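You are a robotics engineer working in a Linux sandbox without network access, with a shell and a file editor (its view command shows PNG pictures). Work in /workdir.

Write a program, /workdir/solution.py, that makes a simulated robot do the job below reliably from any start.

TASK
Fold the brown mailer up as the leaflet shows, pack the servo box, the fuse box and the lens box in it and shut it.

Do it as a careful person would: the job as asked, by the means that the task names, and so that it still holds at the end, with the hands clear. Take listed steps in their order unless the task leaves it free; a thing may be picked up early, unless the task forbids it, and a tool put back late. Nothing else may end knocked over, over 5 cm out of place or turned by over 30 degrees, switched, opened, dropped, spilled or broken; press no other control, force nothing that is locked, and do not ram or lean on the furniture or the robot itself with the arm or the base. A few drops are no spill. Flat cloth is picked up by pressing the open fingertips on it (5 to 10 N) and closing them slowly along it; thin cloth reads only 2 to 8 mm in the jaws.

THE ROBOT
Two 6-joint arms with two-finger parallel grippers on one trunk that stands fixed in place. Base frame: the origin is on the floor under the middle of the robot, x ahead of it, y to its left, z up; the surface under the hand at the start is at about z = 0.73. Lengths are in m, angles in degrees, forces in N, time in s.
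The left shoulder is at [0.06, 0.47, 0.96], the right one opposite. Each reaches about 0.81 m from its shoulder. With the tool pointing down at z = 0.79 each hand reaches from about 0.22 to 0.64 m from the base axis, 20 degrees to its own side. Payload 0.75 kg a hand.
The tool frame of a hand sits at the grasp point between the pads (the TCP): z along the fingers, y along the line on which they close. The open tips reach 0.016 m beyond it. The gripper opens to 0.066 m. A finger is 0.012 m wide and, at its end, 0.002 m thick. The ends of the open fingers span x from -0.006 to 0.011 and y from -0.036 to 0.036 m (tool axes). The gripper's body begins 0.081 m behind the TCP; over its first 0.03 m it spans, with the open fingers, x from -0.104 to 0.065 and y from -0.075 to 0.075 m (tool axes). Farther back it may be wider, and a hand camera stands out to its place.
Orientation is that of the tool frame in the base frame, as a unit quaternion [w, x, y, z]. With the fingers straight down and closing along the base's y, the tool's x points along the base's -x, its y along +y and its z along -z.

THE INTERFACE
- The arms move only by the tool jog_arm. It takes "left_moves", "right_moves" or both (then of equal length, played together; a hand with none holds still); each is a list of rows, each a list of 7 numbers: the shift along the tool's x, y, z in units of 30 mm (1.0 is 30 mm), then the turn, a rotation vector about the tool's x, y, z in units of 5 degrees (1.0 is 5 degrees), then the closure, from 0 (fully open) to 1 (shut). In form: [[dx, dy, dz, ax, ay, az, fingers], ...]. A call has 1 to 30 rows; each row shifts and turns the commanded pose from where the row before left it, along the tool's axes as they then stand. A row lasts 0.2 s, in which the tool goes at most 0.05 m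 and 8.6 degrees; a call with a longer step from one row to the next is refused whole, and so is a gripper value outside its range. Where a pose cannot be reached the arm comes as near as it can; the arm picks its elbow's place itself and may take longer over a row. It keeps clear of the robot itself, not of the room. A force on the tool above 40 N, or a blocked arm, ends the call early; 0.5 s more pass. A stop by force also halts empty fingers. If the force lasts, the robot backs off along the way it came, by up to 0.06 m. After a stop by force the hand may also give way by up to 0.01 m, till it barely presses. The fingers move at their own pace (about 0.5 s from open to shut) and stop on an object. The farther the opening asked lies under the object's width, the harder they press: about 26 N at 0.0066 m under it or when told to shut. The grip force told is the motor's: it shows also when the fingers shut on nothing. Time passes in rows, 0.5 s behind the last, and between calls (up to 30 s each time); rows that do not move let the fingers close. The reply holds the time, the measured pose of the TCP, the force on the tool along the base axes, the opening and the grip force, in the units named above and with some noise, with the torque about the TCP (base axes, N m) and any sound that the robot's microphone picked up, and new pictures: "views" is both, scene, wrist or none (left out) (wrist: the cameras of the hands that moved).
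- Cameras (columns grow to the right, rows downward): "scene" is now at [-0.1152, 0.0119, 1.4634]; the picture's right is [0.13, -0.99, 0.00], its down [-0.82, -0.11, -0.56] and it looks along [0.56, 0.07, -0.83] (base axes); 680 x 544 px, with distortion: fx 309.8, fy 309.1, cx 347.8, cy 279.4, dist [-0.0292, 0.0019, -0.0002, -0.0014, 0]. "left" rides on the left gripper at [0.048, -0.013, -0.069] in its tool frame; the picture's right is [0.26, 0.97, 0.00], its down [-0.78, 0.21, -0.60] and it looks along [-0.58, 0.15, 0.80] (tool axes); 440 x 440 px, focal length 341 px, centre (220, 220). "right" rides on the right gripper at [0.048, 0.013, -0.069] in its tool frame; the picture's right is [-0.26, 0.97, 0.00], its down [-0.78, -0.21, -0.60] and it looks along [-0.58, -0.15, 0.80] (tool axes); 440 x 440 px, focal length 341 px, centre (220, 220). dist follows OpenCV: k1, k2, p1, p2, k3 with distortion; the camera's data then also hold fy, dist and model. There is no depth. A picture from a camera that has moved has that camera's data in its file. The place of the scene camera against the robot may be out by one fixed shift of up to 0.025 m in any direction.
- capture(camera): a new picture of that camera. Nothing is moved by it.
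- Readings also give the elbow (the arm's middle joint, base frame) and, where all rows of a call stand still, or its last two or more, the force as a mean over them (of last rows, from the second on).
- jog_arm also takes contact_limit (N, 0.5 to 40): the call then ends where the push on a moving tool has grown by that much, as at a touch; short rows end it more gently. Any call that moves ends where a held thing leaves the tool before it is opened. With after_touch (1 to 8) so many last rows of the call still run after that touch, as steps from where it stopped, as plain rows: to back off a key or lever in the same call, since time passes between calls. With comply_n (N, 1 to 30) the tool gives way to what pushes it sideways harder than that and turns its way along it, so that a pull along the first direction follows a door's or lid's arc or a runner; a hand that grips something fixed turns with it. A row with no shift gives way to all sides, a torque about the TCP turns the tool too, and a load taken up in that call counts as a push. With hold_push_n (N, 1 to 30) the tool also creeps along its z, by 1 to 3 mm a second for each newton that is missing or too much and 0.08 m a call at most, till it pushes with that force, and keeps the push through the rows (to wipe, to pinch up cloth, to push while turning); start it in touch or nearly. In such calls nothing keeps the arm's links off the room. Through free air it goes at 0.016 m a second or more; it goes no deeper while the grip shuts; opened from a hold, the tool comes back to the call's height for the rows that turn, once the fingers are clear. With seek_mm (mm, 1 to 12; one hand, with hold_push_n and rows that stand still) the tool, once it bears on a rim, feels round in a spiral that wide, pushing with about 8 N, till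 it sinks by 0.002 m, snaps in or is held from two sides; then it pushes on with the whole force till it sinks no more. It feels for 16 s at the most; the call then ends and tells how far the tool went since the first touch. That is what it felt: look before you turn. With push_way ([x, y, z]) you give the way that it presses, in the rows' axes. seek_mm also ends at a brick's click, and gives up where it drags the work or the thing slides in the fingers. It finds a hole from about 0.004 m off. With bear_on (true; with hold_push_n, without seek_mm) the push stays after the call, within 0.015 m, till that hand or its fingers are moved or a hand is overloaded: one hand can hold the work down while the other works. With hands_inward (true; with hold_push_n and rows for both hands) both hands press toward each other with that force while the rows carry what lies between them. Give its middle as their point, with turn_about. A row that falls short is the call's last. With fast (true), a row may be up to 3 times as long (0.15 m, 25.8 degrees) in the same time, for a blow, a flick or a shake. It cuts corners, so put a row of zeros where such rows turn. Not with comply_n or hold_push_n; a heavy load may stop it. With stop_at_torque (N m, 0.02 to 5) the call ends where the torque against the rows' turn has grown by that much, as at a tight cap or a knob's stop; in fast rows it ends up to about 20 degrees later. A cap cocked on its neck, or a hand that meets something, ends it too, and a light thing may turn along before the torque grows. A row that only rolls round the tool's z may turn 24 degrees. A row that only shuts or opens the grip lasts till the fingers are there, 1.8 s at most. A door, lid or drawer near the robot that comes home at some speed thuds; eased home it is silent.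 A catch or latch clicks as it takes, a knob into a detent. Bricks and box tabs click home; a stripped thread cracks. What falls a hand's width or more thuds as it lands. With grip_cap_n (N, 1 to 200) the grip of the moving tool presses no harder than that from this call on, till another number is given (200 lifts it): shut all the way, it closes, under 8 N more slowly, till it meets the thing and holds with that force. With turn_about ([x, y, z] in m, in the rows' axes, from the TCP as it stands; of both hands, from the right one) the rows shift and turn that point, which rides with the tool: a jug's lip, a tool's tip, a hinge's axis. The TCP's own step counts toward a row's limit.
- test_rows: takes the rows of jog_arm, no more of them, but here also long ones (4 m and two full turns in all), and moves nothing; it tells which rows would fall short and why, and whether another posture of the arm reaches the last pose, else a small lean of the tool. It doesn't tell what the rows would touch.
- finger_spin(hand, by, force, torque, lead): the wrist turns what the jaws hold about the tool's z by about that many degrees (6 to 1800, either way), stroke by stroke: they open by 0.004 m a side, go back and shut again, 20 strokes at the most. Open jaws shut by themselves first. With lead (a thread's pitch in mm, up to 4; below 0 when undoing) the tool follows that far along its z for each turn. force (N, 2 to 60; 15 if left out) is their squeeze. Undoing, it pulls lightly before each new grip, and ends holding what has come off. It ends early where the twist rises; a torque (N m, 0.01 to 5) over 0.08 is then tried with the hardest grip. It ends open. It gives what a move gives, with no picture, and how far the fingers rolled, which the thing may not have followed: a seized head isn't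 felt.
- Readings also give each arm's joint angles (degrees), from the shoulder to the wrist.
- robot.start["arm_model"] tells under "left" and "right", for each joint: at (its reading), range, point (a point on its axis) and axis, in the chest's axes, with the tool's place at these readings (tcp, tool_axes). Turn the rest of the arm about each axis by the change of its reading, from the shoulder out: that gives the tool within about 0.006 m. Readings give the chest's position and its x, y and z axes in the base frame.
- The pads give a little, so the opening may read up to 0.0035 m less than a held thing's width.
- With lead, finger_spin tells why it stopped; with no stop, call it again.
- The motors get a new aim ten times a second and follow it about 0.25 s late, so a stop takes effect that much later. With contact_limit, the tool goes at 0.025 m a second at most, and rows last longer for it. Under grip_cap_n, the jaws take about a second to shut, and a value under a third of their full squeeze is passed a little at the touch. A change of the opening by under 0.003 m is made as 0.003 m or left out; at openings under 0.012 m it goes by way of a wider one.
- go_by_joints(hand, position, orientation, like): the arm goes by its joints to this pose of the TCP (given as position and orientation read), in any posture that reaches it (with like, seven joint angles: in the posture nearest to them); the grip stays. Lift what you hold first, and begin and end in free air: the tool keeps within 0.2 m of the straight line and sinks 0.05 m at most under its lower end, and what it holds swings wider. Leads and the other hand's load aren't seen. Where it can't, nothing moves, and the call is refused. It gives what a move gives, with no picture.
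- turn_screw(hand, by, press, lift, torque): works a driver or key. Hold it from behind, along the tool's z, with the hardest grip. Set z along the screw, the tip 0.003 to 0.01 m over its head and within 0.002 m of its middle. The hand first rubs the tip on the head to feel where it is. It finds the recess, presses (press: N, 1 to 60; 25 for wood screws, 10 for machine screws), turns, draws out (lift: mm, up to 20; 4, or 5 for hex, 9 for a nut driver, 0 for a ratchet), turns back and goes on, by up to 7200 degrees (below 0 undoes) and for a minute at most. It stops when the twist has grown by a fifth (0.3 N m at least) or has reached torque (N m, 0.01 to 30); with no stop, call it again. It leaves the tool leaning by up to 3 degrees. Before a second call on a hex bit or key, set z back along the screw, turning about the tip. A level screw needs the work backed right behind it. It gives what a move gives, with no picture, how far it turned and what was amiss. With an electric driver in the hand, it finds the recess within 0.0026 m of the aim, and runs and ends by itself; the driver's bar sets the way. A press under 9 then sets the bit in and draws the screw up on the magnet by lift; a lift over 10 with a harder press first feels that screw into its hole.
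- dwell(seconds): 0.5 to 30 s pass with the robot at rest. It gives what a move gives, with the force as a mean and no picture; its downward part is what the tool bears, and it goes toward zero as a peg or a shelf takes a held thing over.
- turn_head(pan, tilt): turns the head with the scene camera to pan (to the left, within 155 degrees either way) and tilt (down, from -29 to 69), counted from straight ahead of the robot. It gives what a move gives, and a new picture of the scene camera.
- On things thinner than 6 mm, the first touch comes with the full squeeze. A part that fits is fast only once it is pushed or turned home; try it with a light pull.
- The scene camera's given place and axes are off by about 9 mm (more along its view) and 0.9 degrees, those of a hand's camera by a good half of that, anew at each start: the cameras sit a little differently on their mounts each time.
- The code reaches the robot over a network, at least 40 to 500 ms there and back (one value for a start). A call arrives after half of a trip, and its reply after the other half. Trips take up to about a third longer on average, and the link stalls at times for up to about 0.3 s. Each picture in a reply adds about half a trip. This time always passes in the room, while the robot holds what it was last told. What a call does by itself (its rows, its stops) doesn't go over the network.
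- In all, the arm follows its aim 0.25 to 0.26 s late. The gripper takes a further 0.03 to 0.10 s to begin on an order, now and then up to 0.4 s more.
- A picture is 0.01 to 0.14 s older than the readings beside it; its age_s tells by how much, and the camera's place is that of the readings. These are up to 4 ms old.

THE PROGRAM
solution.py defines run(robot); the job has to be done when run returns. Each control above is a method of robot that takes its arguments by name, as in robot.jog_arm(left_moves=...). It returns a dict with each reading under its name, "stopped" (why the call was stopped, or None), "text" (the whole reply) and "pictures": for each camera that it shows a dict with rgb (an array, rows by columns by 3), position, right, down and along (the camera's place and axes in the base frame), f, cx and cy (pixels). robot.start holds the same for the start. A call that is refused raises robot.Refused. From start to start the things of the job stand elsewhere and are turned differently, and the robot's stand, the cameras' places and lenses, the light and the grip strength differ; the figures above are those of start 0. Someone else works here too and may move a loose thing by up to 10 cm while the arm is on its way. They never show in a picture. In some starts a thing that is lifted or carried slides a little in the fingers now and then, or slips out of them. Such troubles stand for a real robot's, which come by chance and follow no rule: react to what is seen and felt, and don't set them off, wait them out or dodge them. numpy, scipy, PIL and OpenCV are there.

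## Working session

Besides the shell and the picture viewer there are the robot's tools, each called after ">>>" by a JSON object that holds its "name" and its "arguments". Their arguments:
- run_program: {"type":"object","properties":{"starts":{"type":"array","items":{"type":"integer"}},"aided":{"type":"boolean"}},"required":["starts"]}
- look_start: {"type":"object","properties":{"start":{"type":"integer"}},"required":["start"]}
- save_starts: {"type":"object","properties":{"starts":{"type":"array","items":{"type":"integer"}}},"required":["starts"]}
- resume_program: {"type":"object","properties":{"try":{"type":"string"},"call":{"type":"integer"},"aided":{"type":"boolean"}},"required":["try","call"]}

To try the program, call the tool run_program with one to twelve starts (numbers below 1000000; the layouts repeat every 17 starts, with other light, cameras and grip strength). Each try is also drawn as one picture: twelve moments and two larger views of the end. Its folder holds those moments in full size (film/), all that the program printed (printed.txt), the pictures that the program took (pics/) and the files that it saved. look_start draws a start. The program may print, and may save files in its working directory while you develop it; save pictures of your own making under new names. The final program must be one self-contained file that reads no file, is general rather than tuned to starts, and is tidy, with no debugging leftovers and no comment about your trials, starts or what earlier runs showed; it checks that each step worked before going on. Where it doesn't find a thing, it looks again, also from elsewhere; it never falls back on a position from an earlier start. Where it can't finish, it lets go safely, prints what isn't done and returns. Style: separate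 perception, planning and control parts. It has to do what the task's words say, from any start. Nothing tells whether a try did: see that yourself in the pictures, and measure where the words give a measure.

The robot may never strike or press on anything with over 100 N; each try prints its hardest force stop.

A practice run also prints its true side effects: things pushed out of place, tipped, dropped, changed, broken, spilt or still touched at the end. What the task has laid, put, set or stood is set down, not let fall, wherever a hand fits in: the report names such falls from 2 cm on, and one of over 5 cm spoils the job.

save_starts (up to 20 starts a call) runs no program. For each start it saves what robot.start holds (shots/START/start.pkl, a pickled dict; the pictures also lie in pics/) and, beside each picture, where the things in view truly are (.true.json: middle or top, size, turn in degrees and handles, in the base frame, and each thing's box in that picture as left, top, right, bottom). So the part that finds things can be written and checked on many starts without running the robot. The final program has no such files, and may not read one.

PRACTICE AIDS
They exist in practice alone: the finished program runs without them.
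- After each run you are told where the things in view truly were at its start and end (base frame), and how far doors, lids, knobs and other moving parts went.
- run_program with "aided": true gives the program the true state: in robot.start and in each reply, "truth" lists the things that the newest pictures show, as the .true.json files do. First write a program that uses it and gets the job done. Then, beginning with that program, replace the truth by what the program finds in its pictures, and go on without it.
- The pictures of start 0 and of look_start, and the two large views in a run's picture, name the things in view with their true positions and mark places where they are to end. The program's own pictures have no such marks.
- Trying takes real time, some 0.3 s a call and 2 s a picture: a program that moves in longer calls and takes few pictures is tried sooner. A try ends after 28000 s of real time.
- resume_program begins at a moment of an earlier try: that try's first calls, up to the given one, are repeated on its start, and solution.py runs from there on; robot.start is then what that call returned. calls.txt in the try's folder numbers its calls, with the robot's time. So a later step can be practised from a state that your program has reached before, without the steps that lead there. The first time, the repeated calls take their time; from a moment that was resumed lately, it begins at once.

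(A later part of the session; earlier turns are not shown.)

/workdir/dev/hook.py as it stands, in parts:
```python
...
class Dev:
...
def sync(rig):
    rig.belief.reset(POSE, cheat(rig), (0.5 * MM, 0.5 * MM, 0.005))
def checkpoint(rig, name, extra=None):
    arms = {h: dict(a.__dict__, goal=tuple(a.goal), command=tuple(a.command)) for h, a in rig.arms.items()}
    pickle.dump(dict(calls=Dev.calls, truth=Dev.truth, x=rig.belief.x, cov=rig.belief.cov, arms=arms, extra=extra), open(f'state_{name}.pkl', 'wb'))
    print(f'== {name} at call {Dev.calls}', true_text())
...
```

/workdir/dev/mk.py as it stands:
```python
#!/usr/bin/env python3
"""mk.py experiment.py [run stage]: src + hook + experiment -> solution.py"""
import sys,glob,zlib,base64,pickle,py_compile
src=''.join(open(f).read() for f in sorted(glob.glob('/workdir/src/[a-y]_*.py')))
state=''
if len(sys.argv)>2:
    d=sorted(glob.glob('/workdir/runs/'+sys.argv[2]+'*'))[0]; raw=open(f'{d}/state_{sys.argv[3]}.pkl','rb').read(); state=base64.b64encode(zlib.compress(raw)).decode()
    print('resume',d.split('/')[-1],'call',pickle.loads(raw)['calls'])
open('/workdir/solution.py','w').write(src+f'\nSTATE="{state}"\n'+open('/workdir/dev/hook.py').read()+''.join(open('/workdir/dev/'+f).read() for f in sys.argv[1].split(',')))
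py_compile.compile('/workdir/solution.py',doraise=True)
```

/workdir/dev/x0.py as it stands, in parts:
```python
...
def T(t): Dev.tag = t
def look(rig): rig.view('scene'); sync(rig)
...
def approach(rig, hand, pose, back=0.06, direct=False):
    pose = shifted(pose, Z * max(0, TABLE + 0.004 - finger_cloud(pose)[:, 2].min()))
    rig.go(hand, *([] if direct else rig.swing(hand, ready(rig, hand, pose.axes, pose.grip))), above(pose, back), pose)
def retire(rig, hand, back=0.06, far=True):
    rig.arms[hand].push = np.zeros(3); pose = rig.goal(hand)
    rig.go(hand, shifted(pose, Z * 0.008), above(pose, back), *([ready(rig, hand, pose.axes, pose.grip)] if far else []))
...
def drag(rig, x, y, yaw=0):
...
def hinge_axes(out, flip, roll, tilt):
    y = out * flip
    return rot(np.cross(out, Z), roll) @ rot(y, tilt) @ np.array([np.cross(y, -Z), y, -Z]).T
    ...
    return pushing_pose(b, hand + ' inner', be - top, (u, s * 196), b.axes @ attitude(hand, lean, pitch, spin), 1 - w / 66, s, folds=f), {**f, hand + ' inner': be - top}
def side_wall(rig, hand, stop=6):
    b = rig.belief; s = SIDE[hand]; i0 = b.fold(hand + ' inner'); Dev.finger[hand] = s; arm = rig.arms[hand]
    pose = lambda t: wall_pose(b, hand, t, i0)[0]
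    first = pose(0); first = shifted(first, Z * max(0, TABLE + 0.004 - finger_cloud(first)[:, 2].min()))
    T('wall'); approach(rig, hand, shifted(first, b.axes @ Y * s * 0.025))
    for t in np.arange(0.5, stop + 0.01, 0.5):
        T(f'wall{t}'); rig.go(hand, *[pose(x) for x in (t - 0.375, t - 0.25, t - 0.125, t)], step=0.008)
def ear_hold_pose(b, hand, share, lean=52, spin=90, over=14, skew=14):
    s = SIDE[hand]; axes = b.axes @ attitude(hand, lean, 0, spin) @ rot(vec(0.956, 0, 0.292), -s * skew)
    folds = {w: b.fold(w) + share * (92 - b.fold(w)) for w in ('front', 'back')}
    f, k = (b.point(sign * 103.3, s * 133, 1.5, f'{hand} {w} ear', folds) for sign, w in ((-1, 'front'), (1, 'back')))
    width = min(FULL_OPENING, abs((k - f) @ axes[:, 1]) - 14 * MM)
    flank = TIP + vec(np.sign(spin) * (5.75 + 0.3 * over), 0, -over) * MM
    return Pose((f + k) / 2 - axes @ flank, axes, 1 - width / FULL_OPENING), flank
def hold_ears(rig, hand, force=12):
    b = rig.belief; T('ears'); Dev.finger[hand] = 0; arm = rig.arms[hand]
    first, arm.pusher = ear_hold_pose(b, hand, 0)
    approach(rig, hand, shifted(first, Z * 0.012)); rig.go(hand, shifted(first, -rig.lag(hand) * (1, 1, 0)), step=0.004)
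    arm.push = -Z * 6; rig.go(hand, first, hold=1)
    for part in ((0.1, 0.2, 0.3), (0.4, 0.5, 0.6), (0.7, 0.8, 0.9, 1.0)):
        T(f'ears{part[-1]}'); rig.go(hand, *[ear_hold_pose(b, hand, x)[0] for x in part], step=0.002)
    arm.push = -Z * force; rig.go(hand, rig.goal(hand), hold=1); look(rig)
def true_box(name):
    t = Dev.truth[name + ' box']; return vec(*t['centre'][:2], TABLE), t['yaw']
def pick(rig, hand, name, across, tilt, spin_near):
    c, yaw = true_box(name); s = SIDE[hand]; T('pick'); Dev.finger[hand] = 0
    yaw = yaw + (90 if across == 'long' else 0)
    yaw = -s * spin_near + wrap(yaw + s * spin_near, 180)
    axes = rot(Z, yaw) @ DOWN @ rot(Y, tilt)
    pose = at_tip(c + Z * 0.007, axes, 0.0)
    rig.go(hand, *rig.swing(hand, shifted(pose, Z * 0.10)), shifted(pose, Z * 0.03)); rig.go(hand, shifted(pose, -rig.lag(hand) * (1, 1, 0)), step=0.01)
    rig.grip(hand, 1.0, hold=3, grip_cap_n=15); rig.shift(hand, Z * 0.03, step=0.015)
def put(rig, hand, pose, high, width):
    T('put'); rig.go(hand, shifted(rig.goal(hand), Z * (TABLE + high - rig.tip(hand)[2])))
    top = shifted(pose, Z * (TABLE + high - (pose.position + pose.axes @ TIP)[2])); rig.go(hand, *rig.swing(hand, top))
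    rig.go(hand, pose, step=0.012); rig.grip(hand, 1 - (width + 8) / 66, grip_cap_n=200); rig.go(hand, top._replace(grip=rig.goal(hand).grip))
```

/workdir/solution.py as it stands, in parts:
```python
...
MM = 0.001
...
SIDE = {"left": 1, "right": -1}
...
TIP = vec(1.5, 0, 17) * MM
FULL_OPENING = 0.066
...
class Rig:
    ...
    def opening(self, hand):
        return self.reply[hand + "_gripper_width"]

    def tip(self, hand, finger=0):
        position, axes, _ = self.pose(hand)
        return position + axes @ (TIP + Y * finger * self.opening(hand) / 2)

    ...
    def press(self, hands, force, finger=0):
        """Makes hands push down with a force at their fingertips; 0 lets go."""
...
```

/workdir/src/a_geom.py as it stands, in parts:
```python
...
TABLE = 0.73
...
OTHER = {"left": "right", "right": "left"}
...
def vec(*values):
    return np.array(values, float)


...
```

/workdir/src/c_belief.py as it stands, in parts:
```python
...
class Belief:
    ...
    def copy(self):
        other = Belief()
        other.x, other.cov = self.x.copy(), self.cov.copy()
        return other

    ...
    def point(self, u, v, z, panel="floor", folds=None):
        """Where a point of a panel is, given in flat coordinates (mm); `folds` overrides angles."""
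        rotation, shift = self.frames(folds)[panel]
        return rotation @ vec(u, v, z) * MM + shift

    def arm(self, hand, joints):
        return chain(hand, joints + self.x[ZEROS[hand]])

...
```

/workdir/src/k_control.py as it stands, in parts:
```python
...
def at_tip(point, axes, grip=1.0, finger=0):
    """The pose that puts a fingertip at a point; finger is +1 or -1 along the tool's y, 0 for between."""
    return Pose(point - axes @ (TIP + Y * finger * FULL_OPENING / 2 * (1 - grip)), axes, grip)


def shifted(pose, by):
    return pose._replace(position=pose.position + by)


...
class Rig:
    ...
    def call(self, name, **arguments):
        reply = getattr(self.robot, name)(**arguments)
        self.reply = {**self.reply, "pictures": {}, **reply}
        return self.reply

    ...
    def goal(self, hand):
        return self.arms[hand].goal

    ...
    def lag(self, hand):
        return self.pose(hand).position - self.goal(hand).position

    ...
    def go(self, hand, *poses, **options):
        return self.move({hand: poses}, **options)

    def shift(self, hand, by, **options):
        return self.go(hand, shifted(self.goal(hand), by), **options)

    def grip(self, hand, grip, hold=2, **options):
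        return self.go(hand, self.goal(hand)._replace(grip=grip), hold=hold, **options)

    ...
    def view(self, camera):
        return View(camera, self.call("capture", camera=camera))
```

>>> {"name": "resume_program", "arguments": {"try": "041_start4", "call": 193, "aided": true}}

```text
start 4: the program ran to its end; ended at 506 s after 31 calls; force stops 0; side effects: mailer left front ear is still touched; mailer left dust is still touched; mailer right back ear is still touched; mailer left back ear is still touched; picture: runs/042_start4/film.png
truly, at the start (base frame, m): brown mailer middle [0.306, 0.06, 0.731], turned -89.0 degrees; servo box middle [0.438, -0.231, 0.739], turned -18.0 degrees; brown mailer inside top [0.31, 0.06, 0.733], turned -89.0 degrees; fuse box middle [0.296, 0.344, 0.739], turned -11.0 degrees; lens box middle [0.403, 0.298, 0.739], turned 87.0 degrees; brown mailer right outer wall middle [0.307, -0.063, 0.731], turned to -0.0 degrees (shut 90.0, open 0.0); brown mailer right wall top middle [0.307, -0.096, 0.731], turned to 0.0 degrees (shut 90.0, open 0.0); brown mailer right back ear middle [0.392, -0.054, 0.731], turned to 0.0 degrees (shut 90.0, open 0.0); brown mailer right inner wall middle [0.308, -0.129, 0.731], turned to 0.0 degrees (shut 90.0, open 0.0); brown mailer left back ear middle [0.39, 0.175, 0.731], turned to 0.0 degrees (shut 90.0, open 0.0); brown mailer right front ear middle [0.222, -0.056, 0.731], turned to -0.0 degrees (shut 90.0, open 0.0); brown mailer left inner wall middle [0.304, 0.248, 0.731], turned to 0.0 degrees (shut 90.0, open 0.0); brown mailer left wall top middle [0.305, 0.215, 0.731], turned to 0.0 degrees (shut 90.0, open 0.0); brown mailer right lid wing middle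 [0.478, -0.043, 0.731], turned to 0.0 degrees (shut 90.0, open 0.0); brown mailer back wall middle [0.392, 0.06, 0.731], turned to -0.0 degrees (shut 90.0, open 0.0); brown mailer left outer wall middle [0.305, 0.183, 0.731], turned to -0.0 degrees (shut 90.0, open 0.0)
truly, at the end (base frame, m): brown mailer middle [0.403, 0.032, 0.731], turned -80.0 degrees; brown mailer inside top [0.407, 0.032, 0.733], turned -80.0 degrees; fuse box middle [0.296, 0.344, 0.739], turned -11.0 degrees; lens box middle [0.403, 0.298, 0.739], turned 87.0 degrees; brown mailer right back ear middle [0.449, -0.051, 0.759], turned to 91.9 degrees (shut 90.0, open 0.0); brown mailer right front ear middle [0.388, -0.065, 0.76], turned to 84.5 degrees (shut 90.0, open 0.0); brown mailer left back ear middle [0.42, 0.12, 0.759], turned to 104.2 degrees (shut 90.0, open 0.0); brown mailer left front ear middle [0.357, 0.113, 0.76], turned to 94.5 degrees (shut 90.0, open 0.0); brown mailer right outer wall middle [0.424, -0.088, 0.74], turned to 17.5 degrees (shut 90.0, open 0.0); brown mailer right inner wall middle [0.43, -0.122, 0.78], turned to 72.4 degrees (shut 90.0, open 0.0); brown mailer right wall top middle [0.43, -0.119, 0.75], turned to -0.0 degrees (shut 90.0, open 0.0); brown mailer left outer wall middle [0.382, 0.153, 0.732], turned to 0.6 degrees (shut 90.0, open 0.0); brown mailer right lid wing middle [0.471, -0.062, 0.846], turned to 4.2 degrees (shut 90.0, open 0.0); brown mailer left lid wing middle [0.436, 0.143, 0.846], turned to 1.7 degrees (shut 90.0, open 0.0); brown mailer back wall middle [0.458, 0.041, 0.761], turned to 92.4 degrees (shut 90.0, open 0.0); brown mailer front wall middle [0.347, 0.022, 0.761], turned to 89.5 degrees (shut 90.0, open 0.0)
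truly, parts that move: brown mailer right outer wall turns from 90 (shut) to 0 (open) degrees: -0 at the start, -0.6 to 43.6 on the way, 17.5 at the end; brown mailer right wall top turns from 90 (shut) to 0 (open) degrees: 0 at the start, -4 to 14.1 on the way, -0 at the end; brown mailer right back ear turns from 90 (shut) to 0 (open) degrees: 0 at the start, 0 to 91.9 on the way, 91.9 at the end; brown mailer right inner wall turns from 90 (shut) to 0 (open) degrees: 0 at the start, 0 to 140 on the way, 72.4 at the end; brown mailer left back ear turns from 90 (shut) to 0 (open) degrees: 0 at the start, 0 to 149.8 on the way, 104.2 at the end; brown mailer right front ear turns from 90 (shut) to 0 (open) degrees: -0 at the start, -0 to 96.8 on the way, 84.5 at the end; brown mailer left inner wall turns from 90 (shut) to 0 (open) degrees: 0 at the start, 0 to 23.3 on the way, 23.3 at the end; brown mailer left wall top turns from 90 (shut) to 0 (open) degrees: 0 at the start, -0.2 to 0 on the way, -0.2 at the end
```

```bash
cd /workdir; bash dev/L 177 | sed -E 's/ (lfe|lbe|li)=[0-9]+//g'
```

```text
/workdir/runs/042_start4
#194  M390,6,6 f=83 b=87 scene
#195 pick r:27,-244,36 e-0,-1,-1 F1,-1,2 w66.0/0 M390,6,6 f=83 b=87 ri=20
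#196 pick r:30,-242,7 e2,-1,-0 F-2,-2,3 w66.0/0 M392,8,7 f=83 b=87 rt=-4 ri=8
#197 pick r:31,-241,6 e3,0,-1 F-3,-4,3 w35.2/12 M392,8,7 f=83 b=87 rt=-1 ri=16
#198 pick r:28,-241,35 e0,0,-2 F-0,1,-5 w35.2/13 M392,8,7 f=84 b=87 ri=17
#199 put r:28,-241,40 e0,0,-2 F1,0,-5 w35.2/12 M392,8,7 f=84 b=87 ri=17
#200 put r:126,-220,37 e-2,0,-3 F-9,-4,2 w35.2/13 M392,8,7 f=84 b=87 ri=17
#201 put r:126,-221,6 e-1,-1,0 F-2,-1,5 w35.2/12 M392,8,7 f=84 b=87 ri=17
#202 put r:126,-221,6 e-1,0,0 F-2,-1,1 w44.2/0 M392,8,7 f=84 b=87 ri=17
#203 put r:126,-221,37 e-1,-1,-3 F1,0,-4 w44.2/0 M392,8,7 f=84 b=87 ri=17
#204 put r:128,-222,139 e1,-1,-1 F-0,-0,-3 w44.2/0 M392,8,7 f=84 b=87
#205 put l:4,73,45 e-0,1,-1 F1,-2,16 w0.0/26 M391,9,8 f=87 b=91
== H at call 205 M391,9,8 f=87 b=91
#206 put M391,9,8 f=87 b=91 scene
#207 wall r:-4,-257,96 e-0,-29,88 F1,1,3 w0.0/23 M391,9,8 f=87 b=91 ri=17
#208 wall r:-1,-228,6 e-2,0,-3 F-4,-1,4 w0.0/22 M391,9,8 f=87 b=91 ri=17
#209 wall0.5 r:2,-192,46 e2,-5,-3 F4,0,-5 w0.0/22 M390,12,7 f=88 b=91 ro=8 rt=8 ri=36
#210 wall1.0 r:2,-148,84 e3,-4,-1 F-0,-2,-4 w0.0/23 M390,12,7 f=88 b=91 ro=32 rt=13 ri=46
#211 wall1.5 r:13,-126,90 e13,-16,-4 F-6,-14,4 w0.0/22 M392,18,9 b=92 rbe=88 rw=2 ro=44 rt=12 ri=45
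#212 wall2.0 r:22,-113,78 e23,-36,-10 F-4,-22,2 w0.0/24 M397,23,11 rfe=96 rbe=88 rw=3 ro=34 rt=14 ri=73
#213 wall2.5 r:25,-103,73 e23,-34,-9 F2,-12,4 w25.8/0 M401,30,10 b=92 lw=2 rfe=96 rbe=88 rw=4 ro=32 rt=14 ri=82
#214 wall3.0 r:8,-59,75 e1,-3,-3 F-3,-6,2 w54.8/1 M401,32,9 b=92 lw=2 rfe=96 rbe=88 rw=4 ro=26 rt=6 ri=83
#215 wall3.5 r:10,-58,71 e2,-2,-1 F-4,-7,4 w54.8/0 M401,32,9 b=92 lw=2 rfe=96 rbe=88 rw=4 ro=24 rt=7 ri=87
#216 wall4.0 r:11,-58,64 e3,-3,-1 F-4,-7,3 w58.0/1 M401,32,9 b=92 lw=2 rfe=96 rbe=88 rw=4 ro=18 rt=8 ri=92
#217 wall4.5 r:12,-59,53 e4,-2,0 F-3,-7,3 w52.2/1 M401,32,9 b=92 lw=2 rfe=96 rbe=88 rw=4 ro=13 rt=9 ri=105
#218 wall5.0 r:14,-63,46 e6,-1,3 F-3,-8,6 w46.6/1 M401,32,9 b=92 lw=2 rfe=96 rbe=88 rw=4 ro=11 rt=9 ri=114
#219 wall5.5 r:16,-66,43 e7,1,7 F1,-0,9 w37.6/0 M401,32,9 b=92 lw=2 rfe=92 rbe=88 rw=4 ro=14 rt=9 ri=123
#220 wall6.0 r:18,-73,41 e10,1,9 F2,1,10 w27.8/1 M401,31,9 b=92 lw=2 rfe=84 rbe=88 rw=4 ro=14 rt=9 ri=128
== S1 at call 220 M401,31,9 b=92 lw=2 rfe=84 rbe=88 rw=4 ro=14 rt=9 ri=128
#221 pinch r:13,-94,36 e7,-10,6 F-14,-21,18 w14.8/0 M404,32,10 b=92 lw=2 rfe=84 rbe=90 rw=4 ro=16 rt=8 ri=140
#222 pinch r:14,-93,35 e6,-3,5 F-4,-10,10 w0.0/26 M403,32,10 b=92 lw=2 rfe=84 rbe=92 rw=4 ro=18 ri=72
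#223 pinch M403,32,10 b=92 lw=2 rfe=84 rbe=92 rw=4 ro=18 ri=72
== S2 at call 223 M403,32,10 b=92 lw=2 rfe=84 rbe=92 rw=4 ro=18 ri=72
#224 pinch M403,32,10 b=92 lw=2 rfe=84 rbe=92 rw=4 ro=18 ri=72 left
```

```bash
cd /workdir; python3 - <<'EOF'
s=open('dev/x0.py').read()
i=s.index('def hold_ears'); j=s.index('def true_box')
s=s[:i]+'''def hold_ears(rig, hand, force=12):
    b = rig.belief.copy(); T('ears'); Dev.finger[hand] = 0; arm = rig.arms[hand]
    first, arm.pusher = ear_hold_pose(b, hand, 0)
    approach(rig, hand, shifted(first, Z * 0.012)); rig.go(hand, shifted(first, -rig.lag(hand) * (1, 1, 0)), step=0.004)
    arm.push = -Z * 6; rig.go(hand, first, hold=1)
    rig.go(hand, *[ear_hold_pose(b, hand, x)[0] for x in np.arange(0.1, 0.61, 0.1)], step=0.002)
    arm.push = -Z * force; rig.go(hand, rig.goal(hand), hold=1); look(rig)
    return [shifted(ear_hold_pose(b, hand, x)[0], b.axes @ X * 0.002 * (x - 0.6) / 0.5) for x in np.arange(0.7, 1.11, 0.1)]
'''+s[j:]
s=s.replace("def side_wall(rig, hand, stop=6):","def side_wall(rig, hand, upright=None, stop=6):").replace("for x in (t - 0.375, t - 0.25, t - 0.125, t)], step=0.008)\n","for x in (t - 0.375, t - 0.25, t - 0.125, t)], step=0.008)\n        if t == 3 and upright: T('upright'); rig.go(OTHER[hand], *upright, step=0.002, hold=1)\n")
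open('dev/x0.py','w').write(s)
EOF
cat > dev/x3.py <<'EOF'
def main(rig, extra):
    up = hold_ears(rig, 'left'); retire(rig, 'right'); Dev.verbose = False
    look(rig); pick(rig, 'right', 'servo', 'short', 0, 0); put(rig, 'right', at_tip(vec(0.54, -0.2, TABLE + 0.006), rig.goal('right').axes), 0.04, 36)
    rig.shift('right', Z * 0.1); Dev.verbose = True
    look(rig); checkpoint(rig, 'H', [tuple(p) for p in up]); side_wall(rig, 'right', up); checkpoint(rig, 'S1'); sync(rig)
    T('pinch'); rig.go('right', at_tip(rig.belief.point(8, -89.7, 30), rig.goal('right').axes, 0.75)); rig.grip('right', 1.0, hold=3); rig.call('dwell', seconds=5)
    checkpoint(rig, 'S2'); rig.view('left')
EOF
python3 dev/mk.py x0.py,x3.py 041 E2
```

```text
resume 041_start4 call 184
```

>>> {"name": "resume_program", "arguments": {"try": "041_start4", "call": 184, "aided": true}}

```text
start 4: the program ran to its end; ended at 507 s after 38 calls; force stops 0; side effects: mailer right side is still touched; mailer right inner is still touched; mailer left front ear is still touched; mailer left back ear is still touched; picture: runs/043_start4/film.png
truly, at the start (base frame, m): brown mailer middle [0.306, 0.06, 0.731], turned -89.0 degrees; servo box middle [0.438, -0.231, 0.739], turned -18.0 degrees; brown mailer inside top [0.31, 0.06, 0.733], turned -89.0 degrees; fuse box middle [0.296, 0.344, 0.739], turned -11.0 degrees; lens box middle [0.403, 0.298, 0.739], turned 87.0 degrees; brown mailer right outer wall middle [0.307, -0.063, 0.731], turned to -0.0 degrees (shut 90.0, open 0.0); brown mailer right wall top middle [0.307, -0.096, 0.731], turned to 0.0 degrees (shut 90.0, open 0.0); brown mailer right back ear middle [0.392, -0.054, 0.731], turned to 0.0 degrees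 (shut 90.0, open 0.0); brown mailer right inner wall middle [0.308, -0.129, 0.731], turned to 0.0 degrees (shut 90.0, open 0.0); brown mailer left back ear middle [0.39, 0.175, 0.731], turned to 0.0 degrees (shut 90.0, open 0.0); brown mailer right front ear middle [0.222, -0.056, 0.731], turned to -0.0 degrees (shut 90.0, open 0.0); brown mailer left inner wall middle [0.304, 0.248, 0.731], turned to 0.0 degrees (shut 90.0, open 0.0); brown mailer left wall top middle [0.305, 0.215, 0.731], turned to 0.0 degrees (shut 90.0, open 0.0); brown mailer right lid wing middle [0.478, -0.043, 0.731], turned to 0.0 degrees (shut 90.0, open 0.0); brown mailer back wall middle [0.392, 0.06, 0.731], turned to -0.0 degrees (shut 90.0, open 0.0); brown mailer left outer wall middle [0.305, 0.183, 0.731], turned to -0.0 degrees (shut 90.0, open 0.0)
truly, at the end (base frame, m): brown mailer middle [0.393, 0.01, 0.731], turned -82.0 degrees; brown mailer inside top [0.397, 0.011, 0.733], turned -82.0 degrees; fuse box middle [0.296, 0.344, 0.739], turned -11.0 degrees; lens box middle [0.403, 0.298, 0.739], turned 87.0 degrees; brown mailer right inner wall middle [0.405, -0.076, 0.765], turned to 121.9 degrees (shut 90.0, open 0.0); brown mailer right outer wall middle [0.406, -0.082, 0.761], turned to 90.5 degrees (shut 90.0, open 0.0); brown mailer right wall top middle [0.406, -0.079, 0.792], turned to 57.4 degrees (shut 90.0, open 0.0); brown mailer right front ear middle [0.373, -0.084, 0.761], turned to 89.9 degrees (shut 90.0, open 0.0); brown mailer left back ear middle [0.412, 0.098, 0.759], turned to 102.2 degrees (shut 90.0, open 0.0); brown mailer left front ear middle [0.348, 0.093, 0.761], turned to 94.2 degrees (shut 90.0, open 0.0); brown mailer left outer wall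 middle [0.376, 0.132, 0.732], turned to 0.3 degrees (shut 90.0, open 0.0); brown mailer left lid wing middle [0.433, 0.12, 0.846], turned to 0.1 degrees (shut 90.0, open 0.0); brown mailer right lid wing middle [0.463, -0.085, 0.846], turned to -2.4 degrees (shut 90.0, open 0.0); brown mailer left wall top middle [0.371, 0.164, 0.732], turned to -0.2 degrees (shut 90.0, open 0.0); brown mailer back wall middle [0.448, 0.018, 0.761], turned to 91.5 degrees (shut 90.0, open 0.0); brown mailer front wall middle [0.335, 0.002, 0.761], turned to 86.5 degrees (shut 90.0, open 0.0)
truly, parts that move: brown mailer right outer wall turns from 90 (shut) to 0 (open) degrees: -0 at the start, -0.2 to 93.4 on the way, 90.5 at the end; brown mailer right wall top turns from 90 (shut) to 0 (open) degrees: 0 at the start, -3.6 to 57.4 on the way, 57.4 at the end; brown mailer right back ear turns from 90 (shut) to 0 (open) degrees: 0 at the start, 0 to 105.2 on the way, 89.9 at the end; brown mailer right inner wall turns from 90 (shut) to 0 (open) degrees: 0 at the start, 0 to 136.2 on the way, 121.9 at the end; brown mailer left back ear turns from 90 (shut) to 0 (open) degrees: 0 at the start, 0 to 149.8 on the way, 102.2 at the end; brown mailer right front ear turns from 90 (shut) to 0 (open) degrees: -0 at the start, -0 to 103.2 on the way, 89.9 at the end; brown mailer left inner wall turns from 90 (shut) to 0 (open) degrees: 0 at the start, 0 to 23.3 on the way, 23.3 at the end; brown mailer left wall top turns from 90 (shut) to 0 (open) degrees: 0 at the start, -0.2 to 0 on the way, -0.2 at the end
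```

```bash
cd /workdir; bash dev/L 177 | sed -E 's/ (lfe|lbe|li)=[0-9]+//g'
```

```text
/workdir/runs/043_start4
#185 ears l:2,71,76 e-2,-1,1 F-3,4,4 w65.6/0 M390,6,6 f=60 rfe=97 rbe=88 ri=20
#186 ears l:6,72,64 e1,-1,1 F-4,4,4 w65.6/0 M390,6,6 b=61 rfe=97 rbe=88 ri=20
#187 ears l:8,72,63 e4,1,0 F5,-2,9 w64.8/0 M390,6,6 b=61 rfe=97 rbe=88 ri=20
#188 ears l:6,71,57 e2,-1,2 F-4,4,12 w30.6/0 M390,6,6 f=74 b=76 rfe=97 rbe=88 ri=20
#189 ears l:5,71,56 e2,-1,2 F1,-1,17 w29.6/0 M390,6,6 f=74 b=77 rfe=97 rbe=88 ri=20
#190 ears M390,6,6 f=74 b=77 rfe=97 rbe=88 ri=20 scene
#191 ears r:-10,-220,175 e0,-0,-1 F1,1,-4 w66.0/0 M390,6,6 f=74 b=77 rfe=97
#203 put M391,8,7 f=75 b=77 rfe=96 scene
== H at call 203 M391,8,7 f=75 b=77 rfe=96
#204 wall r:-2,-257,97 e1,-29,89 F1,1,2 w0.0/25 M391,8,7 f=75 b=77 ri=18
#205 wall r:-0,-228,7 e-0,1,-1 F-6,-2,3 w0.0/25 M391,8,7 f=75 b=77 ri=18
#206 wall0.5 r:2,-192,46 e3,-5,-3 F5,-1,-4 w0.0/24 M391,10,7 f=76 b=77 ro=8 rt=8 ri=37
#207 wall1.0 r:2,-147,83 e3,-3,-3 F-0,-2,-4 w0.0/25 M391,10,7 rfe=96 rbe=88 ro=35 rt=12 ri=44
#208 wall1.5 r:5,-110,93 e3,-2,-2 F-4,-7,2 w0.0/25 M391,10,7 rfe=96 rbe=88 ro=65 rt=9 ri=37
#209 wall2.0 r:7,-74,89 e3,-1,1 F-4,-6,3 w0.0/25 M391,10,7 rfe=96 rbe=90 ro=90 rt=7 ri=34
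#210 wall2.5 r:8,-65,85 e2,-0,2 F-1,-4,4 w27.6/0 M391,11,7 rfe=101 rbe=103 ro=93 rt=11 ri=43
#211 wall3.0 r:9,-54,80 e1,3,2 F-3,-6,4 w54.6/0 M391,11,7 rfe=103 rbe=105 ro=93 rt=16 ri=54
#212 upright l:6,64,48 e0,-5,4 F-2,-1,19 w10.0/0 M391,11,7 b=90 rfe=97 rbe=96 rw=2 ro=91 rt=18 ri=57
#213 wall3.5 r:10,-54,73 e1,1,2 F-4,-8,4 w57.2/0 M391,11,7 b=92 rfe=97 rbe=92 rw=-4 ro=90 rt=18 ri=66
#214 wall4.0 r:10,-53,67 e2,2,2 F-4,-6,5 w57.2/0 M391,11,7 b=92 rfe=97 rbe=92 rw=-4 ro=90 rt=18 ri=77
#215 wall4.5 r:11,-54,57 e2,3,3 F-2,-6,5 w51.2/0 M391,11,7 b=92 rfe=97 rbe=91 rw=-4 ro=90 rt=18 ri=94
#216 wall5.0 r:11,-58,46 e2,5,3 F-2,-4,5 w45.2/0 M391,11,7 b=92 rfe=97 rbe=90 rw=-4 ro=90 rt=18 ri=112
#217 wall5.5 r:8,-63,37 e-0,4,1 F0,-0,4 w36.2/0 M391,11,7 b=92 rfe=94 rbe=90 rw=-3 ro=90 rt=18 ri=126
#218 wall6.0 r:8,-68,32 e-1,5,1 F-0,2,4 w27.4/0 M391,11,7 b=92 rfe=90 rbe=90 rw=-3 ro=90 rt=18 ri=136
== S1 at call 218 M391,11,7 b=92 rfe=90 rbe=90 rw=-3 ro=90 rt=18 ri=136
#219 pinch r:8,-76,32 e-1,4,2 F-8,-9,8 w18.4/12 M391,9,7 rfe=90 rbe=90 rw=-3 ro=90 rt=25 ri=135
#220 pinch r:10,-81,32 e1,2,2 F-7,-6,8 w13.0/27 M392,10,8 rfe=90 rbe=90 rw=-3 ro=91 rt=38 ri=130
#221 pinch M393,10,8 rfe=90 rbe=90 rw=-2 ro=90 rt=57 ri=122
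== S2 at call 221 M393,10,8 rfe=90 rbe=90 rw=-2 ro=90 rt=57 ri=122
#222 pinch M393,10,8 rfe=90 rbe=90 rw=-2 ro=90 rt=57 ri=122 left
```

```bash
cd /workdir; cat > dev/x3.py <<'EOF'
def main(rig, extra):
    Dev.finger['right'] = -1; T('down')
    for k in range(4):
        rig.arms['right'].push = -Z * 5 * (k + 1); rig.shift('right', -Z * 0.001, hold=4)
    rig.call('dwell', seconds=5); checkpoint(rig, 'S3')
    rig.arms['right'].push = np.zeros(3); rig.go('right', rig.goal('right')); T('open'); rig.grip('right', 0.6); rig.shift('right', Z * 0.05); rig.call('dwell', seconds=3)
    retire(rig, 'right'); look(rig); retire(rig, 'left'); rig.call('dwell', seconds=10); look(rig); checkpoint(rig, 'S4')
EOF
python3 dev/mk.py x0.py,x3.py 043 S2
```

```text
resume 043_start4 call 221
```

>>> {"name": "resume_program", "arguments": {"try": "043_start4", "call": 221, "aided": true}}

```text
start 4: the program ran to its end; ended at 542 s after 14 calls; force stops 0; side effects: none; picture: runs/044_start4/film.png
truly, at the start (base frame, m): brown mailer middle [0.306, 0.06, 0.731], turned -89.0 degrees; servo box middle [0.438, -0.231, 0.739], turned -18.0 degrees; brown mailer inside top [0.31, 0.06, 0.733], turned -89.0 degrees; fuse box middle [0.296, 0.344, 0.739], turned -11.0 degrees; lens box middle [0.403, 0.298, 0.739], turned 87.0 degrees; brown mailer right outer wall middle [0.307, -0.063, 0.731], turned to -0.0 degrees (shut 90.0, open 0.0); brown mailer right wall top middle [0.307, -0.096, 0.731], turned to 0.0 degrees (shut 90.0, open 0.0); brown mailer right back ear middle [0.392, -0.054, 0.731], turned to 0.0 degrees (shut 90.0, open 0.0); brown mailer right inner wall middle [0.308, -0.129, 0.731], turned to 0.0 degrees (shut 90.0, open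 0.0); brown mailer left back ear middle [0.39, 0.175, 0.731], turned to 0.0 degrees (shut 90.0, open 0.0); brown mailer right front ear middle [0.222, -0.056, 0.731], turned to -0.0 degrees (shut 90.0, open 0.0); brown mailer left inner wall middle [0.304, 0.248, 0.731], turned to 0.0 degrees (shut 90.0, open 0.0); brown mailer left wall top middle [0.305, 0.215, 0.731], turned to 0.0 degrees (shut 90.0, open 0.0); brown mailer right lid wing middle [0.478, -0.043, 0.731], turned to 0.0 degrees (shut 90.0, open 0.0); brown mailer back wall middle [0.392, 0.06, 0.731], turned to -0.0 degrees (shut 90.0, open 0.0); brown mailer left outer wall middle [0.305, 0.183, 0.731], turned to -0.0 degrees (shut 90.0, open 0.0)
truly, at the end (base frame, m): brown mailer middle [0.393, 0.01, 0.731], turned -82.0 degrees; servo box middle [0.539, -0.201, 0.739], turned -20.0 degrees; brown mailer inside top [0.397, 0.011, 0.733], turned -82.0 degrees; fuse box middle [0.296, 0.344, 0.739], turned -11.0 degrees; lens box middle [0.403, 0.298, 0.739], turned 87.0 degrees; brown mailer right wall top middle [0.411, -0.12, 0.781], turned to 33.3 degrees (shut 90.0, open 0.0); brown mailer right inner wall middle [0.408, -0.093, 0.794], turned to 76.3 degrees (shut 90.0, open 0.0); brown mailer left lid wing middle [0.463, 0.124, 0.843], turned to 0.1 degrees (shut 90.0, open 0.0); brown mailer right lid wing middle [0.492, -0.081, 0.843], turned to -1.0 degrees (shut 90.0, open 0.0); brown mailer left inner wall middle [0.368, 0.194, 0.743], turned to 23.3 degrees (shut 90.0, open 0.0); brown mailer right outer wall middle [0.409, -0.101, 0.754], turned to 50.7 degrees (shut 90.0, open 0.0); brown mailer left wall top middle [0.372, 0.164, 0.732], turned to -0.2 degrees (shut 90.0, open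 0.0); brown mailer right front ear middle [0.366, -0.085, 0.765], turned to 89.6 degrees (shut 90.0, open 0.0); brown mailer left front ear middle [0.342, 0.093, 0.765], turned to 91.8 degrees (shut 90.0, open 0.0); brown mailer right back ear middle [0.444, -0.074, 0.765], turned to 87.8 degrees (shut 90.0, open 0.0); brown mailer left back ear middle [0.419, 0.105, 0.765], turned to 89.2 degrees (shut 90.0, open 0.0)
truly, parts that move: brown mailer right outer wall turns from 90 (shut) to 0 (open) degrees: -0 at the start, -0.2 to 93.4 on the way, 50.7 at the end; brown mailer right wall top turns from 90 (shut) to 0 (open) degrees: 0 at the start, -3.6 to 59.9 on the way, 33.3 at the end; brown mailer right back ear turns from 90 (shut) to 0 (open) degrees: 0 at the start, 0 to 105.2 on the way, 87.8 at the end; brown mailer right inner wall turns from 90 (shut) to 0 (open) degrees: 0 at the start, 0 to 136.2 on the way, 76.3 at the end; brown mailer left back ear turns from 90 (shut) to 0 (open) degrees: 0 at the start, 0 to 104.8 on the way, 89.2 at the end; brown mailer right front ear turns from 90 (shut) to 0 (open) degrees: -0 at the start, -0 to 103.2 on the way, 89.6 at the end; brown mailer left inner wall turns from 90 (shut) to 0 (open) degrees: 0 at the start, 0 to 23.3 on the way, 23.3 at the end; brown mailer left wall top turns from 90 (shut) to 0 (open) degrees: 0 at the start, -0.2 to 0 on the way, -0.2 at the end
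```

```bash
cd /workdir; bash dev/L 177 | sed -E 's/ (lfe|lbe|li)=[0-9]+//g'
```

```text
/workdir/runs/044_start4
#222 down r:11,-86,31 e3,0,2 F-0,-2,11 w8.0/33 M393,10,8 rfe=90 rbe=90 rw=-2 ro=90 rt=58 ri=122
#223 down r:11,-86,31 e3,0,3 F0,-1,17 w8.0/33 M393,10,8 rfe=90 rbe=90 rw=-2 ro=90 rt=58 ri=121
#224 down r:11,-86,31 e3,0,4 F-0,-2,23 w8.0/33 M393,10,8 rfe=90 rbe=90 rw=-2 ro=90 rt=59 ri=120
#225 down r:11,-86,31 e3,0,5 F2,3,28 w8.0/33 M393,10,8 rfe=90 rbe=90 rw=-2 ro=90 rt=59 ri=120
#226 down M393,10,8 rfe=90 rbe=90 rw=-2 ro=90 rt=60 ri=120
== S3 at call 226 M393,10,8 rfe=90 rbe=90 rw=-2 ro=90 rt=60 ri=120
#227 down r:11,-86,31 e3,0,5 F-4,-5,-1 w8.0/33 M393,10,8 rfe=90 rbe=90 rw=-2 ro=90 rt=60 ri=120
#228 open r:14,-74,33 e5,3,7 F-1,-0,-0 w26.0/1 M393,10,8 rfe=90 rbe=90 rw=-2 ro=89 rt=50 ri=110
#229 open r:10,-77,75 e2,-0,-1 F1,0,-4 w26.0/0 M393,10,8 rfe=90 rbe=90 rw=-2 ro=89 rt=46 ri=102
#230 open M393,10,8 rfe=90 rbe=90 rw=-3 ro=88 rt=44 ri=96
#231 open r:-1,-217,174 e0,0,-1 F5,6,-2 w26.0/0 M393,10,8 f=87 b=92 l=-2 rw=-3 ri=94
#232 open M393,10,8 f=87 b=92 l=-2 rw=-3 ri=94 scene
   near l:lw=3
#233 open l:-7,217,180 e-0,-1,1 F5,-2,-2 w4.0/0 M393,10,8 rfe=90 rbe=88 ro=51 rt=33 ri=76
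#234 open M393,10,8 rfe=90 rbe=88 ro=51 rt=33 ri=76
#235 open M393,10,8 rfe=90 rbe=88 ro=51 rt=33 ri=76 scene
== S4 at call 235 M393,10,8 rfe=90 rbe=88 ro=51 rt=33 ri=76
```

```bash
cd /workdir; sed -E "s/ M([0-9]+,-?[0-9]+),73[12],/ M\1,/; s/,t0//" runs/025*/log.txt | cut -c1-150 | head -42; tail -8 runs/025*/solution.py | cut -c1-220
```

```text
#40 nip l:-1,154,12 e-1,-0,1 F1,-1,3 w66.0/0 M284,8,-1 
#41 nip l:-1,155,4 e-1,1,0 F-5,3,5 w66.0/0 M284,8,-1 
#42 nip l:-1,155,3 e-1,1,0 F0,-4,11 w65.6/0 M284,8,-1 
#43 nip l:-1,155,3 e-1,1,0 F-1,-1,18 w65.6/0 M284,8,-1 
#44 shut l:-1,157,3 e-0,3,0 F-2,6,20 w59.8/4 M283,10,-1 
#45 shut l:-1,157,3 e-0,3,0 F-0,6,22 w59.8/4 M284,10,-1 
#46 roll9 l:-0,157,4 e0,3,0 F-3,8,20 w59.4/7 M284,10,-1 lt=3 li=10
#47 roll42 l:1,156,5 e1,2,-0 F-5,11,25 w57.6/4 M284,9,-1 lt=6 li=41
#48 roll20 l:0,156,4 e1,2,0 F2,-1,8 w58.8/8 M285,8,-1 li=24
#49 open l:-2,153,3 e-2,-1,0 F2,-5,-1 w66.0/0 M285,7,0 li=17
#50 open l:-2,153,3 e-2,-1,0 F-0,-3,11 w65.6/0 M285,7,0 li=17
#51 open l:-2,153,3 e-2,-1,0 F1,-5,16 w65.6/0 M284,7,0 li=17
#52 shut l:-2,157,3 e-2,-2,0 F-1,-3,17 w56.6/7 M284,11,0 li=17
#53 roll9 l:-2,157,4 e-2,2,0 F-4,7,22 w55.6/7 M284,11,0 lt=1 li=30
#54 roll42 l:-1,157,5 e-1,2,-1 F-6,12,25 w52.8/5 M284,11,0 lt=2 li=64
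#55 roll20 l:-0,156,4 e-0,2,0 F0,-2,8 w53.6/8 M285,9,0 li=43
#56 open l:0,152,4 e0,-2,-0 F4,-8,-2 w65.6/0 M286,7,0 li=30
#57 open l:-11,204,163 e1,-1,0 F3,-6,-1 w65.6/0 M286,7,0 li=30
#58 open M286,7,0 li=30 scene
#59 nip r:0,-158,11 e0,-1,-0 F1,-0,2 w66.0/0 M286,7,0 li=30
#60 nip r:0,-156,3 e1,-0,-0 F-2,-4,3 w66.0/0 M286,7,0 li=30
#61 nip r:-1,-157,2 e0,-1,-1 F3,2,9 w65.6/0 M286,7,0 li=30
#62 nip r:-1,-157,2 e-0,-1,-1 F3,3,14 w65.6/0 M286,7,0 li=30
#63 shut r:-2,-161,2 e-1,-4,-1 F-1,-6,19 w57.2/5 M286,4,0 li=30 ri=1
#64 shut r:-2,-161,2 e-1,-4,-1 F-2,-5,19 w57.0/4 M286,4,0 li=30 ri=1
#65 roll9 r:-1,-161,3 e-1,-3,-1 F-4,-6,19 w56.8/3 M286,4,0 li=30 ri=12
#66 roll45 r:-1,-160,4 e-1,-3,-2 F-7,-14,26 w55.2/6 M286,4,0 li=30 rt=1 ri=48
#67 roll23 r:0,-159,3 e0,-2,-1 F2,4,5 w54.8/4 M287,7,0 li=30 ri=26
#68 open r:1,-158,3 e1,-1,-1 F2,6,-2 w65.8/0 M287,7,0 li=30 ri=21
#69 open r:0,-134,79 e1,-0,-0 F1,0,-3 w65.6/0 M287,7,0 li=30 ri=21
#70 open M287,7,0 li=30 ri=21 scene
== I at call 70 M287,7,0 li=30 ri=21
#71 nip r:185,-75,14 e1,-1,0 F-4,-5,4 w65.6/0 M287,7,0 li=30 ri=21
#72 nip r:186,-74,7 e2,0,1 F-3,-4,3 w65.6/0 M287,7,0 li=30 ri=21
#73 nip r:185,-73,7 e2,0,1 F3,0,8 w65.6/0 M286,7,0 li=30 ri=21
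#74 nip r:184,-74,7 e1,-0,1 F6,3,14 w66.0/1 M286,7,0 li=30 ri=21
#75 shut r:183,-77,6 e-1,-3,1 F-5,-6,19 w56.4/4 M285,5,0 li=30 rw=1 ri=21
#76 shut r:183,-77,6 e-1,-3,1 F-6,-6,20 w56.4/5 M285,5,0 li=30 rw=1 ri=21
#77 roll9 r:183,-77,6 e-0,-2,0 F-5,-7,20 w55.2/7 M285,5,0 li=30 rw=14 ri=21
#78 roll33 r:184,-76,7 e0,-1,-1 F-6,-8,20 w53.2/3 M285,5,0 li=30 rw=40 ri=21
#79 roll11 r:184,-78,7 e0,-4,1 F4,3,6 w54.0/6 M285,5,0 li=30 rw=16 ri=21
#80 open r:185,-75,7 e1,-0,1 F3,6,-1 w66.0/0 M285,7,0 li=30 rw=16 ri=21
        T(f'back{angles[-1]}')
        rig.go('right', *[pushing_pose(b, 'back', a, (184, -112), b.axes @ attitude('right', 52, 0, 0.9 * a), g, -1, 'right wing', {'lid': min(a, 10), 'right wing': 30}) for a in angles], step=0.012)
    rig.shift('right', -0.06 * rig.goal('right').axes[:, 2]); look(rig)
def main(rig, extra):
    nip(rig, 'left', 'left inner', (0, 216), 1, 0, (42, 42)); retire(rig, 'left'); look(rig)
    nip(rig, 'right', 'right inner', (0, -216), -1, 0, (45,), gap=7); retire(rig, 'right', far=False); look(rig); checkpoint(rig, 'I')
    nip(rig, 'right', 'right wing', (184, -132.4), -1, -28, (33, 33), gap=8, direct=True); retire(rig, 'right'); look(rig); checkpoint(rig, 'W')
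    raise_back(rig); checkpoint(rig, 'B1')
```

```bash
cd /workdir; cat >> dev/x0.py <<'EOF'
def nip_top(rig, hand, roll=42, force=15):
    b = rig.belief; s = SIDE[hand]; out = b.axes @ Y * s; arm = rig.arms[hand]; flip = s
    Dev.finger[hand] = -flip; T('nip')
    inner = b.point(0, s * 152.5, 3.3)
    def pose(roll, width=FULL_OPENING, grip=None):
        p = at_tip(inner + Z * 2.5 * MM * np.sin(np.radians(roll)), hinge_axes(out, flip, roll, 0), 1 - width / FULL_OPENING, -flip)
        return p if grip is None else p._replace(grip=grip)
    approach(rig, hand, shifted(pose(-2.7), Z * 8 * MM))
    for attempt in range(5):
        T('land'); rig.go(hand, shifted(pose(-2.7), -rig.lag(hand) * (1, 1, 0)), step=0.004)
        rig.press([hand], force, -flip); T('shut')
        rig.grip(hand, 1.0, hold=3, grip_cap_n=6); w = rig.opening(hand)
        if w > 62.6 * MM: break
        arm.push = -Z * 4; T('again'); rig.grip(hand, 0.0, grip_cap_n=200)
        here = rig.tip(hand, -flip); inner = inner + out * ((here - inner) @ out + (2 * MM if w < 52 * MM else w - 63.8 * MM))
        arm.push = np.zeros(3); rig.go(hand, shifted(rig.goal(hand), Z * 8 * MM), shifted(pose(-2.7), Z * 8 * MM), step=0.006)
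    for to in (4, roll / 2, roll, roll - 22):
        w = rig.opening(hand); arm.pusher = TIP - Y * flip * w / 2
        if to == roll - 22: arm.push = arm.push * 0.7
        T(f'roll{to:.0f}'); rig.go(hand, pose(to, w, 1.0), step_angle=3.5, grip_cap_n=6)
    arm.push = -Z * 4
    T('open'); rig.go(hand, pose(to), step_angle=4, grip_cap_n=200)
EOF
cat > dev/x3.py <<'EOF'
def main(rig, extra):
    Dev.verbose = False
    look(rig); pick(rig, 'right', 'servo', 'short', 0, 0); put(rig, 'right', at_tip(vec(0.55, -0.2, TABLE + 0.006), rig.goal('right').axes), 0.04, 36)
    rig.shift('right', Z * 0.1); drag(rig, 0.28, 0.0); checkpoint(rig, 'A'); Dev.verbose = True
    for h in SIDE: nip_top(rig, h); retire(rig, h); look(rig)
    checkpoint(rig, 'I')
EOF
python3 dev/mk.py x0.py,x3.py 020 cal; for r in 033 034 035 036 037; do echo == $r; awk '/^def main/{p=1} p' runs/$r*/solution.py | cut -c1-250; done
```

```text
resume 020_start4 call 29
== 033
def main(rig, extra):
    push(rig, 'right', 'back', 136, (235, -55), lambda a: (45, 0, 0), 'tuck', direct=True, moment=0.22, wait=10)
    tow(rig, 'left', 0.38, 0.0); checkpoint(rig, 'B')
    nip(rig, 'right', 'front', (-115.7, -45), 1, -25, (40, 40), gap=3.5, stay=True); sync(rig); checkpoint(rig, 'F1')
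    curl(rig, 'right', 'front', 59, (-56.5, -45), 1, -25, rig.belief.fold('front')); checkpoint(rig, 'F2')
== 034
def main(rig, extra):
    push(rig, 'right', 'back', 136, (235, -55), lambda a: (45, 0, 0), 'tuck', direct=True, moment=0.22, wait=10)
    tow(rig, 'left', 0.38, 0.0); checkpoint(rig, 'B')
    nip(rig, 'right', 'front', (-115.7, 35), 1, -25, (40, 40), gap=3.5, stay=True); sync(rig); checkpoint(rig, 'F1')
    curl(rig, 'right', 35, -25); retire(rig, 'right'); look(rig); checkpoint(rig, 'F2')
== 035
def main(rig, extra):
    nip(rig, 'right', 'front', (-115.7, 35), 1, -25, (40, 40), gap=3.5, stay=True, force=19, cap2=11); sync(rig); checkpoint(rig, 'F1')
    if rig.belief.fold('front') > 20: curl(rig, 'right', 35, -25); retire(rig, 'right'); look(rig); checkpoint(rig, 'F2')
== 036
def main(rig, extra):
    curl(rig, 'right', 35, -25); retire(rig, 'right'); look(rig); checkpoint(rig, 'F2')
== 037
def main(rig, extra):
    ears(rig, 'right'); checkpoint(rig, 'E1')
```

>>> {"name": "resume_program", "arguments": {"try": "020_start4", "call": 29, "aided": true}}

```text
start 4: the program ran to its end; ended at 148 s after 57 calls; force stops 0; side effects: none; picture: runs/045_start4/film.png
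truly, at the start (base frame, m): brown mailer middle [0.306, 0.06, 0.731], turned -89.0 degrees; servo box middle [0.438, -0.231, 0.739], turned -18.0 degrees; brown mailer inside top [0.31, 0.06, 0.733], turned -89.0 degrees; fuse box middle [0.296, 0.344, 0.739], turned -11.0 degrees; lens box middle [0.403, 0.298, 0.739], turned 87.0 degrees; brown mailer right outer wall middle [0.307, -0.063, 0.731], turned to -0.0 degrees (shut 90.0, open 0.0); brown mailer right wall top middle [0.307, -0.096, 0.731], turned to 0.0 degrees (shut 90.0, open 0.0); brown mailer right back ear middle [0.392, -0.054, 0.731], turned to 0.0 degrees (shut 90.0, open 0.0); brown mailer right inner wall middle [0.308, -0.129, 0.731], turned to 0.0 degrees (shut 90.0, open 0.0); brown mailer left back ear middle [0.39, 0.175, 0.731], turned to 0.0 degrees (shut 90.0, open 0.0); brown mailer right front ear middle [0.222, -0.056, 0.731], turned to -0.0 degrees (shut 90.0, open 0.0); brown mailer left inner wall middle [0.304, 0.248, 0.731], turned to 0.0 degrees (shut 90.0, open 0.0); brown mailer left wall top middle [0.305, 0.215, 0.731], turned to 0.0 degrees (shut 90.0, open 0.0); brown mailer right lid wing middle [0.478, -0.043, 0.731], turned to 0.0 degrees (shut 90.0, open 0.0); brown mailer back wall middle [0.392, 0.06, 0.731], turned to -0.0 degrees (shut 90.0, open 0.0); brown mailer left outer wall middle [0.305, 0.183, 0.731], turned to -0.0 degrees (shut 90.0, open 0.0)
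truly, at the end (base frame, m): brown mailer middle [0.287, 0.012, 0.732], turned -91.0 degrees; servo box middle [0.55, -0.201, 0.739], turned -17.0 degrees; brown mailer inside top [0.291, 0.011, 0.733], turned -91.0 degrees; fuse box middle [0.296, 0.344, 0.739], turned -11.0 degrees; lens box middle [0.403, 0.298, 0.739], turned 87.0 degrees; brown mailer right inner wall middle [0.283, -0.175, 0.741], turned to 17.8 degrees (shut 90.0, open 0.0); brown mailer left inner wall middle [0.291, 0.198, 0.741], turned to 17.4 degrees (shut 90.0, open 0.0); brown mailer right wall top middle [0.283, -0.144, 0.732], turned to 1.3 degrees (shut 90.0, open 0.0); brown mailer left wall top middle [0.29, 0.167, 0.732], turned to 1.1 degrees (shut 90.0, open 0.0); brown mailer right outer wall middle [0.284, -0.111, 0.732], turned to -0.0 degrees (shut 90.0, open 0.0); brown mailer left outer wall middle [0.29, 0.135, 0.731], turned to 0.0 degrees (shut 90.0, open 0.0); brown mailer left front ear middle [0.205, 0.128, 0.732], turned to 0.0 degrees (shut 90.0, open 0.0); brown mailer right back ear middle [0.369, -0.105, 0.732], turned to 0.1 degrees (shut 90.0, open 0.0); brown mailer left back ear middle [0.374, 0.124, 0.732], turned to 0.3 degrees (shut 90.0, open 0.0); measuring glass middle [0.405, 0.43, 0.763], turned -70.0 degrees; brown mailer right lid wing middle [0.456, -0.096, 0.732], turned to 0.2 degrees (shut 90.0, open 0.0)
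truly, parts that move: brown mailer right outer wall turns from 90 (shut) to 0 (open) degrees: -0 at the start, -0.2 to -0 on the way, -0 at the end; brown mailer right wall top turns from 90 (shut) to 0 (open) degrees: 0 at the start, 0 to 13.1 on the way, 1.3 at the end; brown mailer right back ear turns from 90 (shut) to 0 (open) degrees: 0 at the start, 0 to 0.1 on the way, 0.1 at the end; brown mailer right inner wall turns from 90 (shut) to 0 (open) degrees: 0 at the start, -0.1 to 41.5 on the way, 17.8 at the end; brown mailer left back ear turns from 90 (shut) to 0 (open) degrees: 0 at the start, 0 to 0.3 on the way, 0.3 at the end; brown mailer right front ear turns from 90 (shut) to 0 (open) degrees: -0 at the start, -0 to -0 on the way, 0 at the end; brown mailer left inner wall turns from 90 (shut) to 0 (open) degrees: 0 at the start, 0 to 40.8 on the way, 17.4 at the end; brown mailer left wall top turns from 90 (shut) to 0 (open) degrees: 0 at the start, 0 to 12.5 on the way, 1.1 at the end
```

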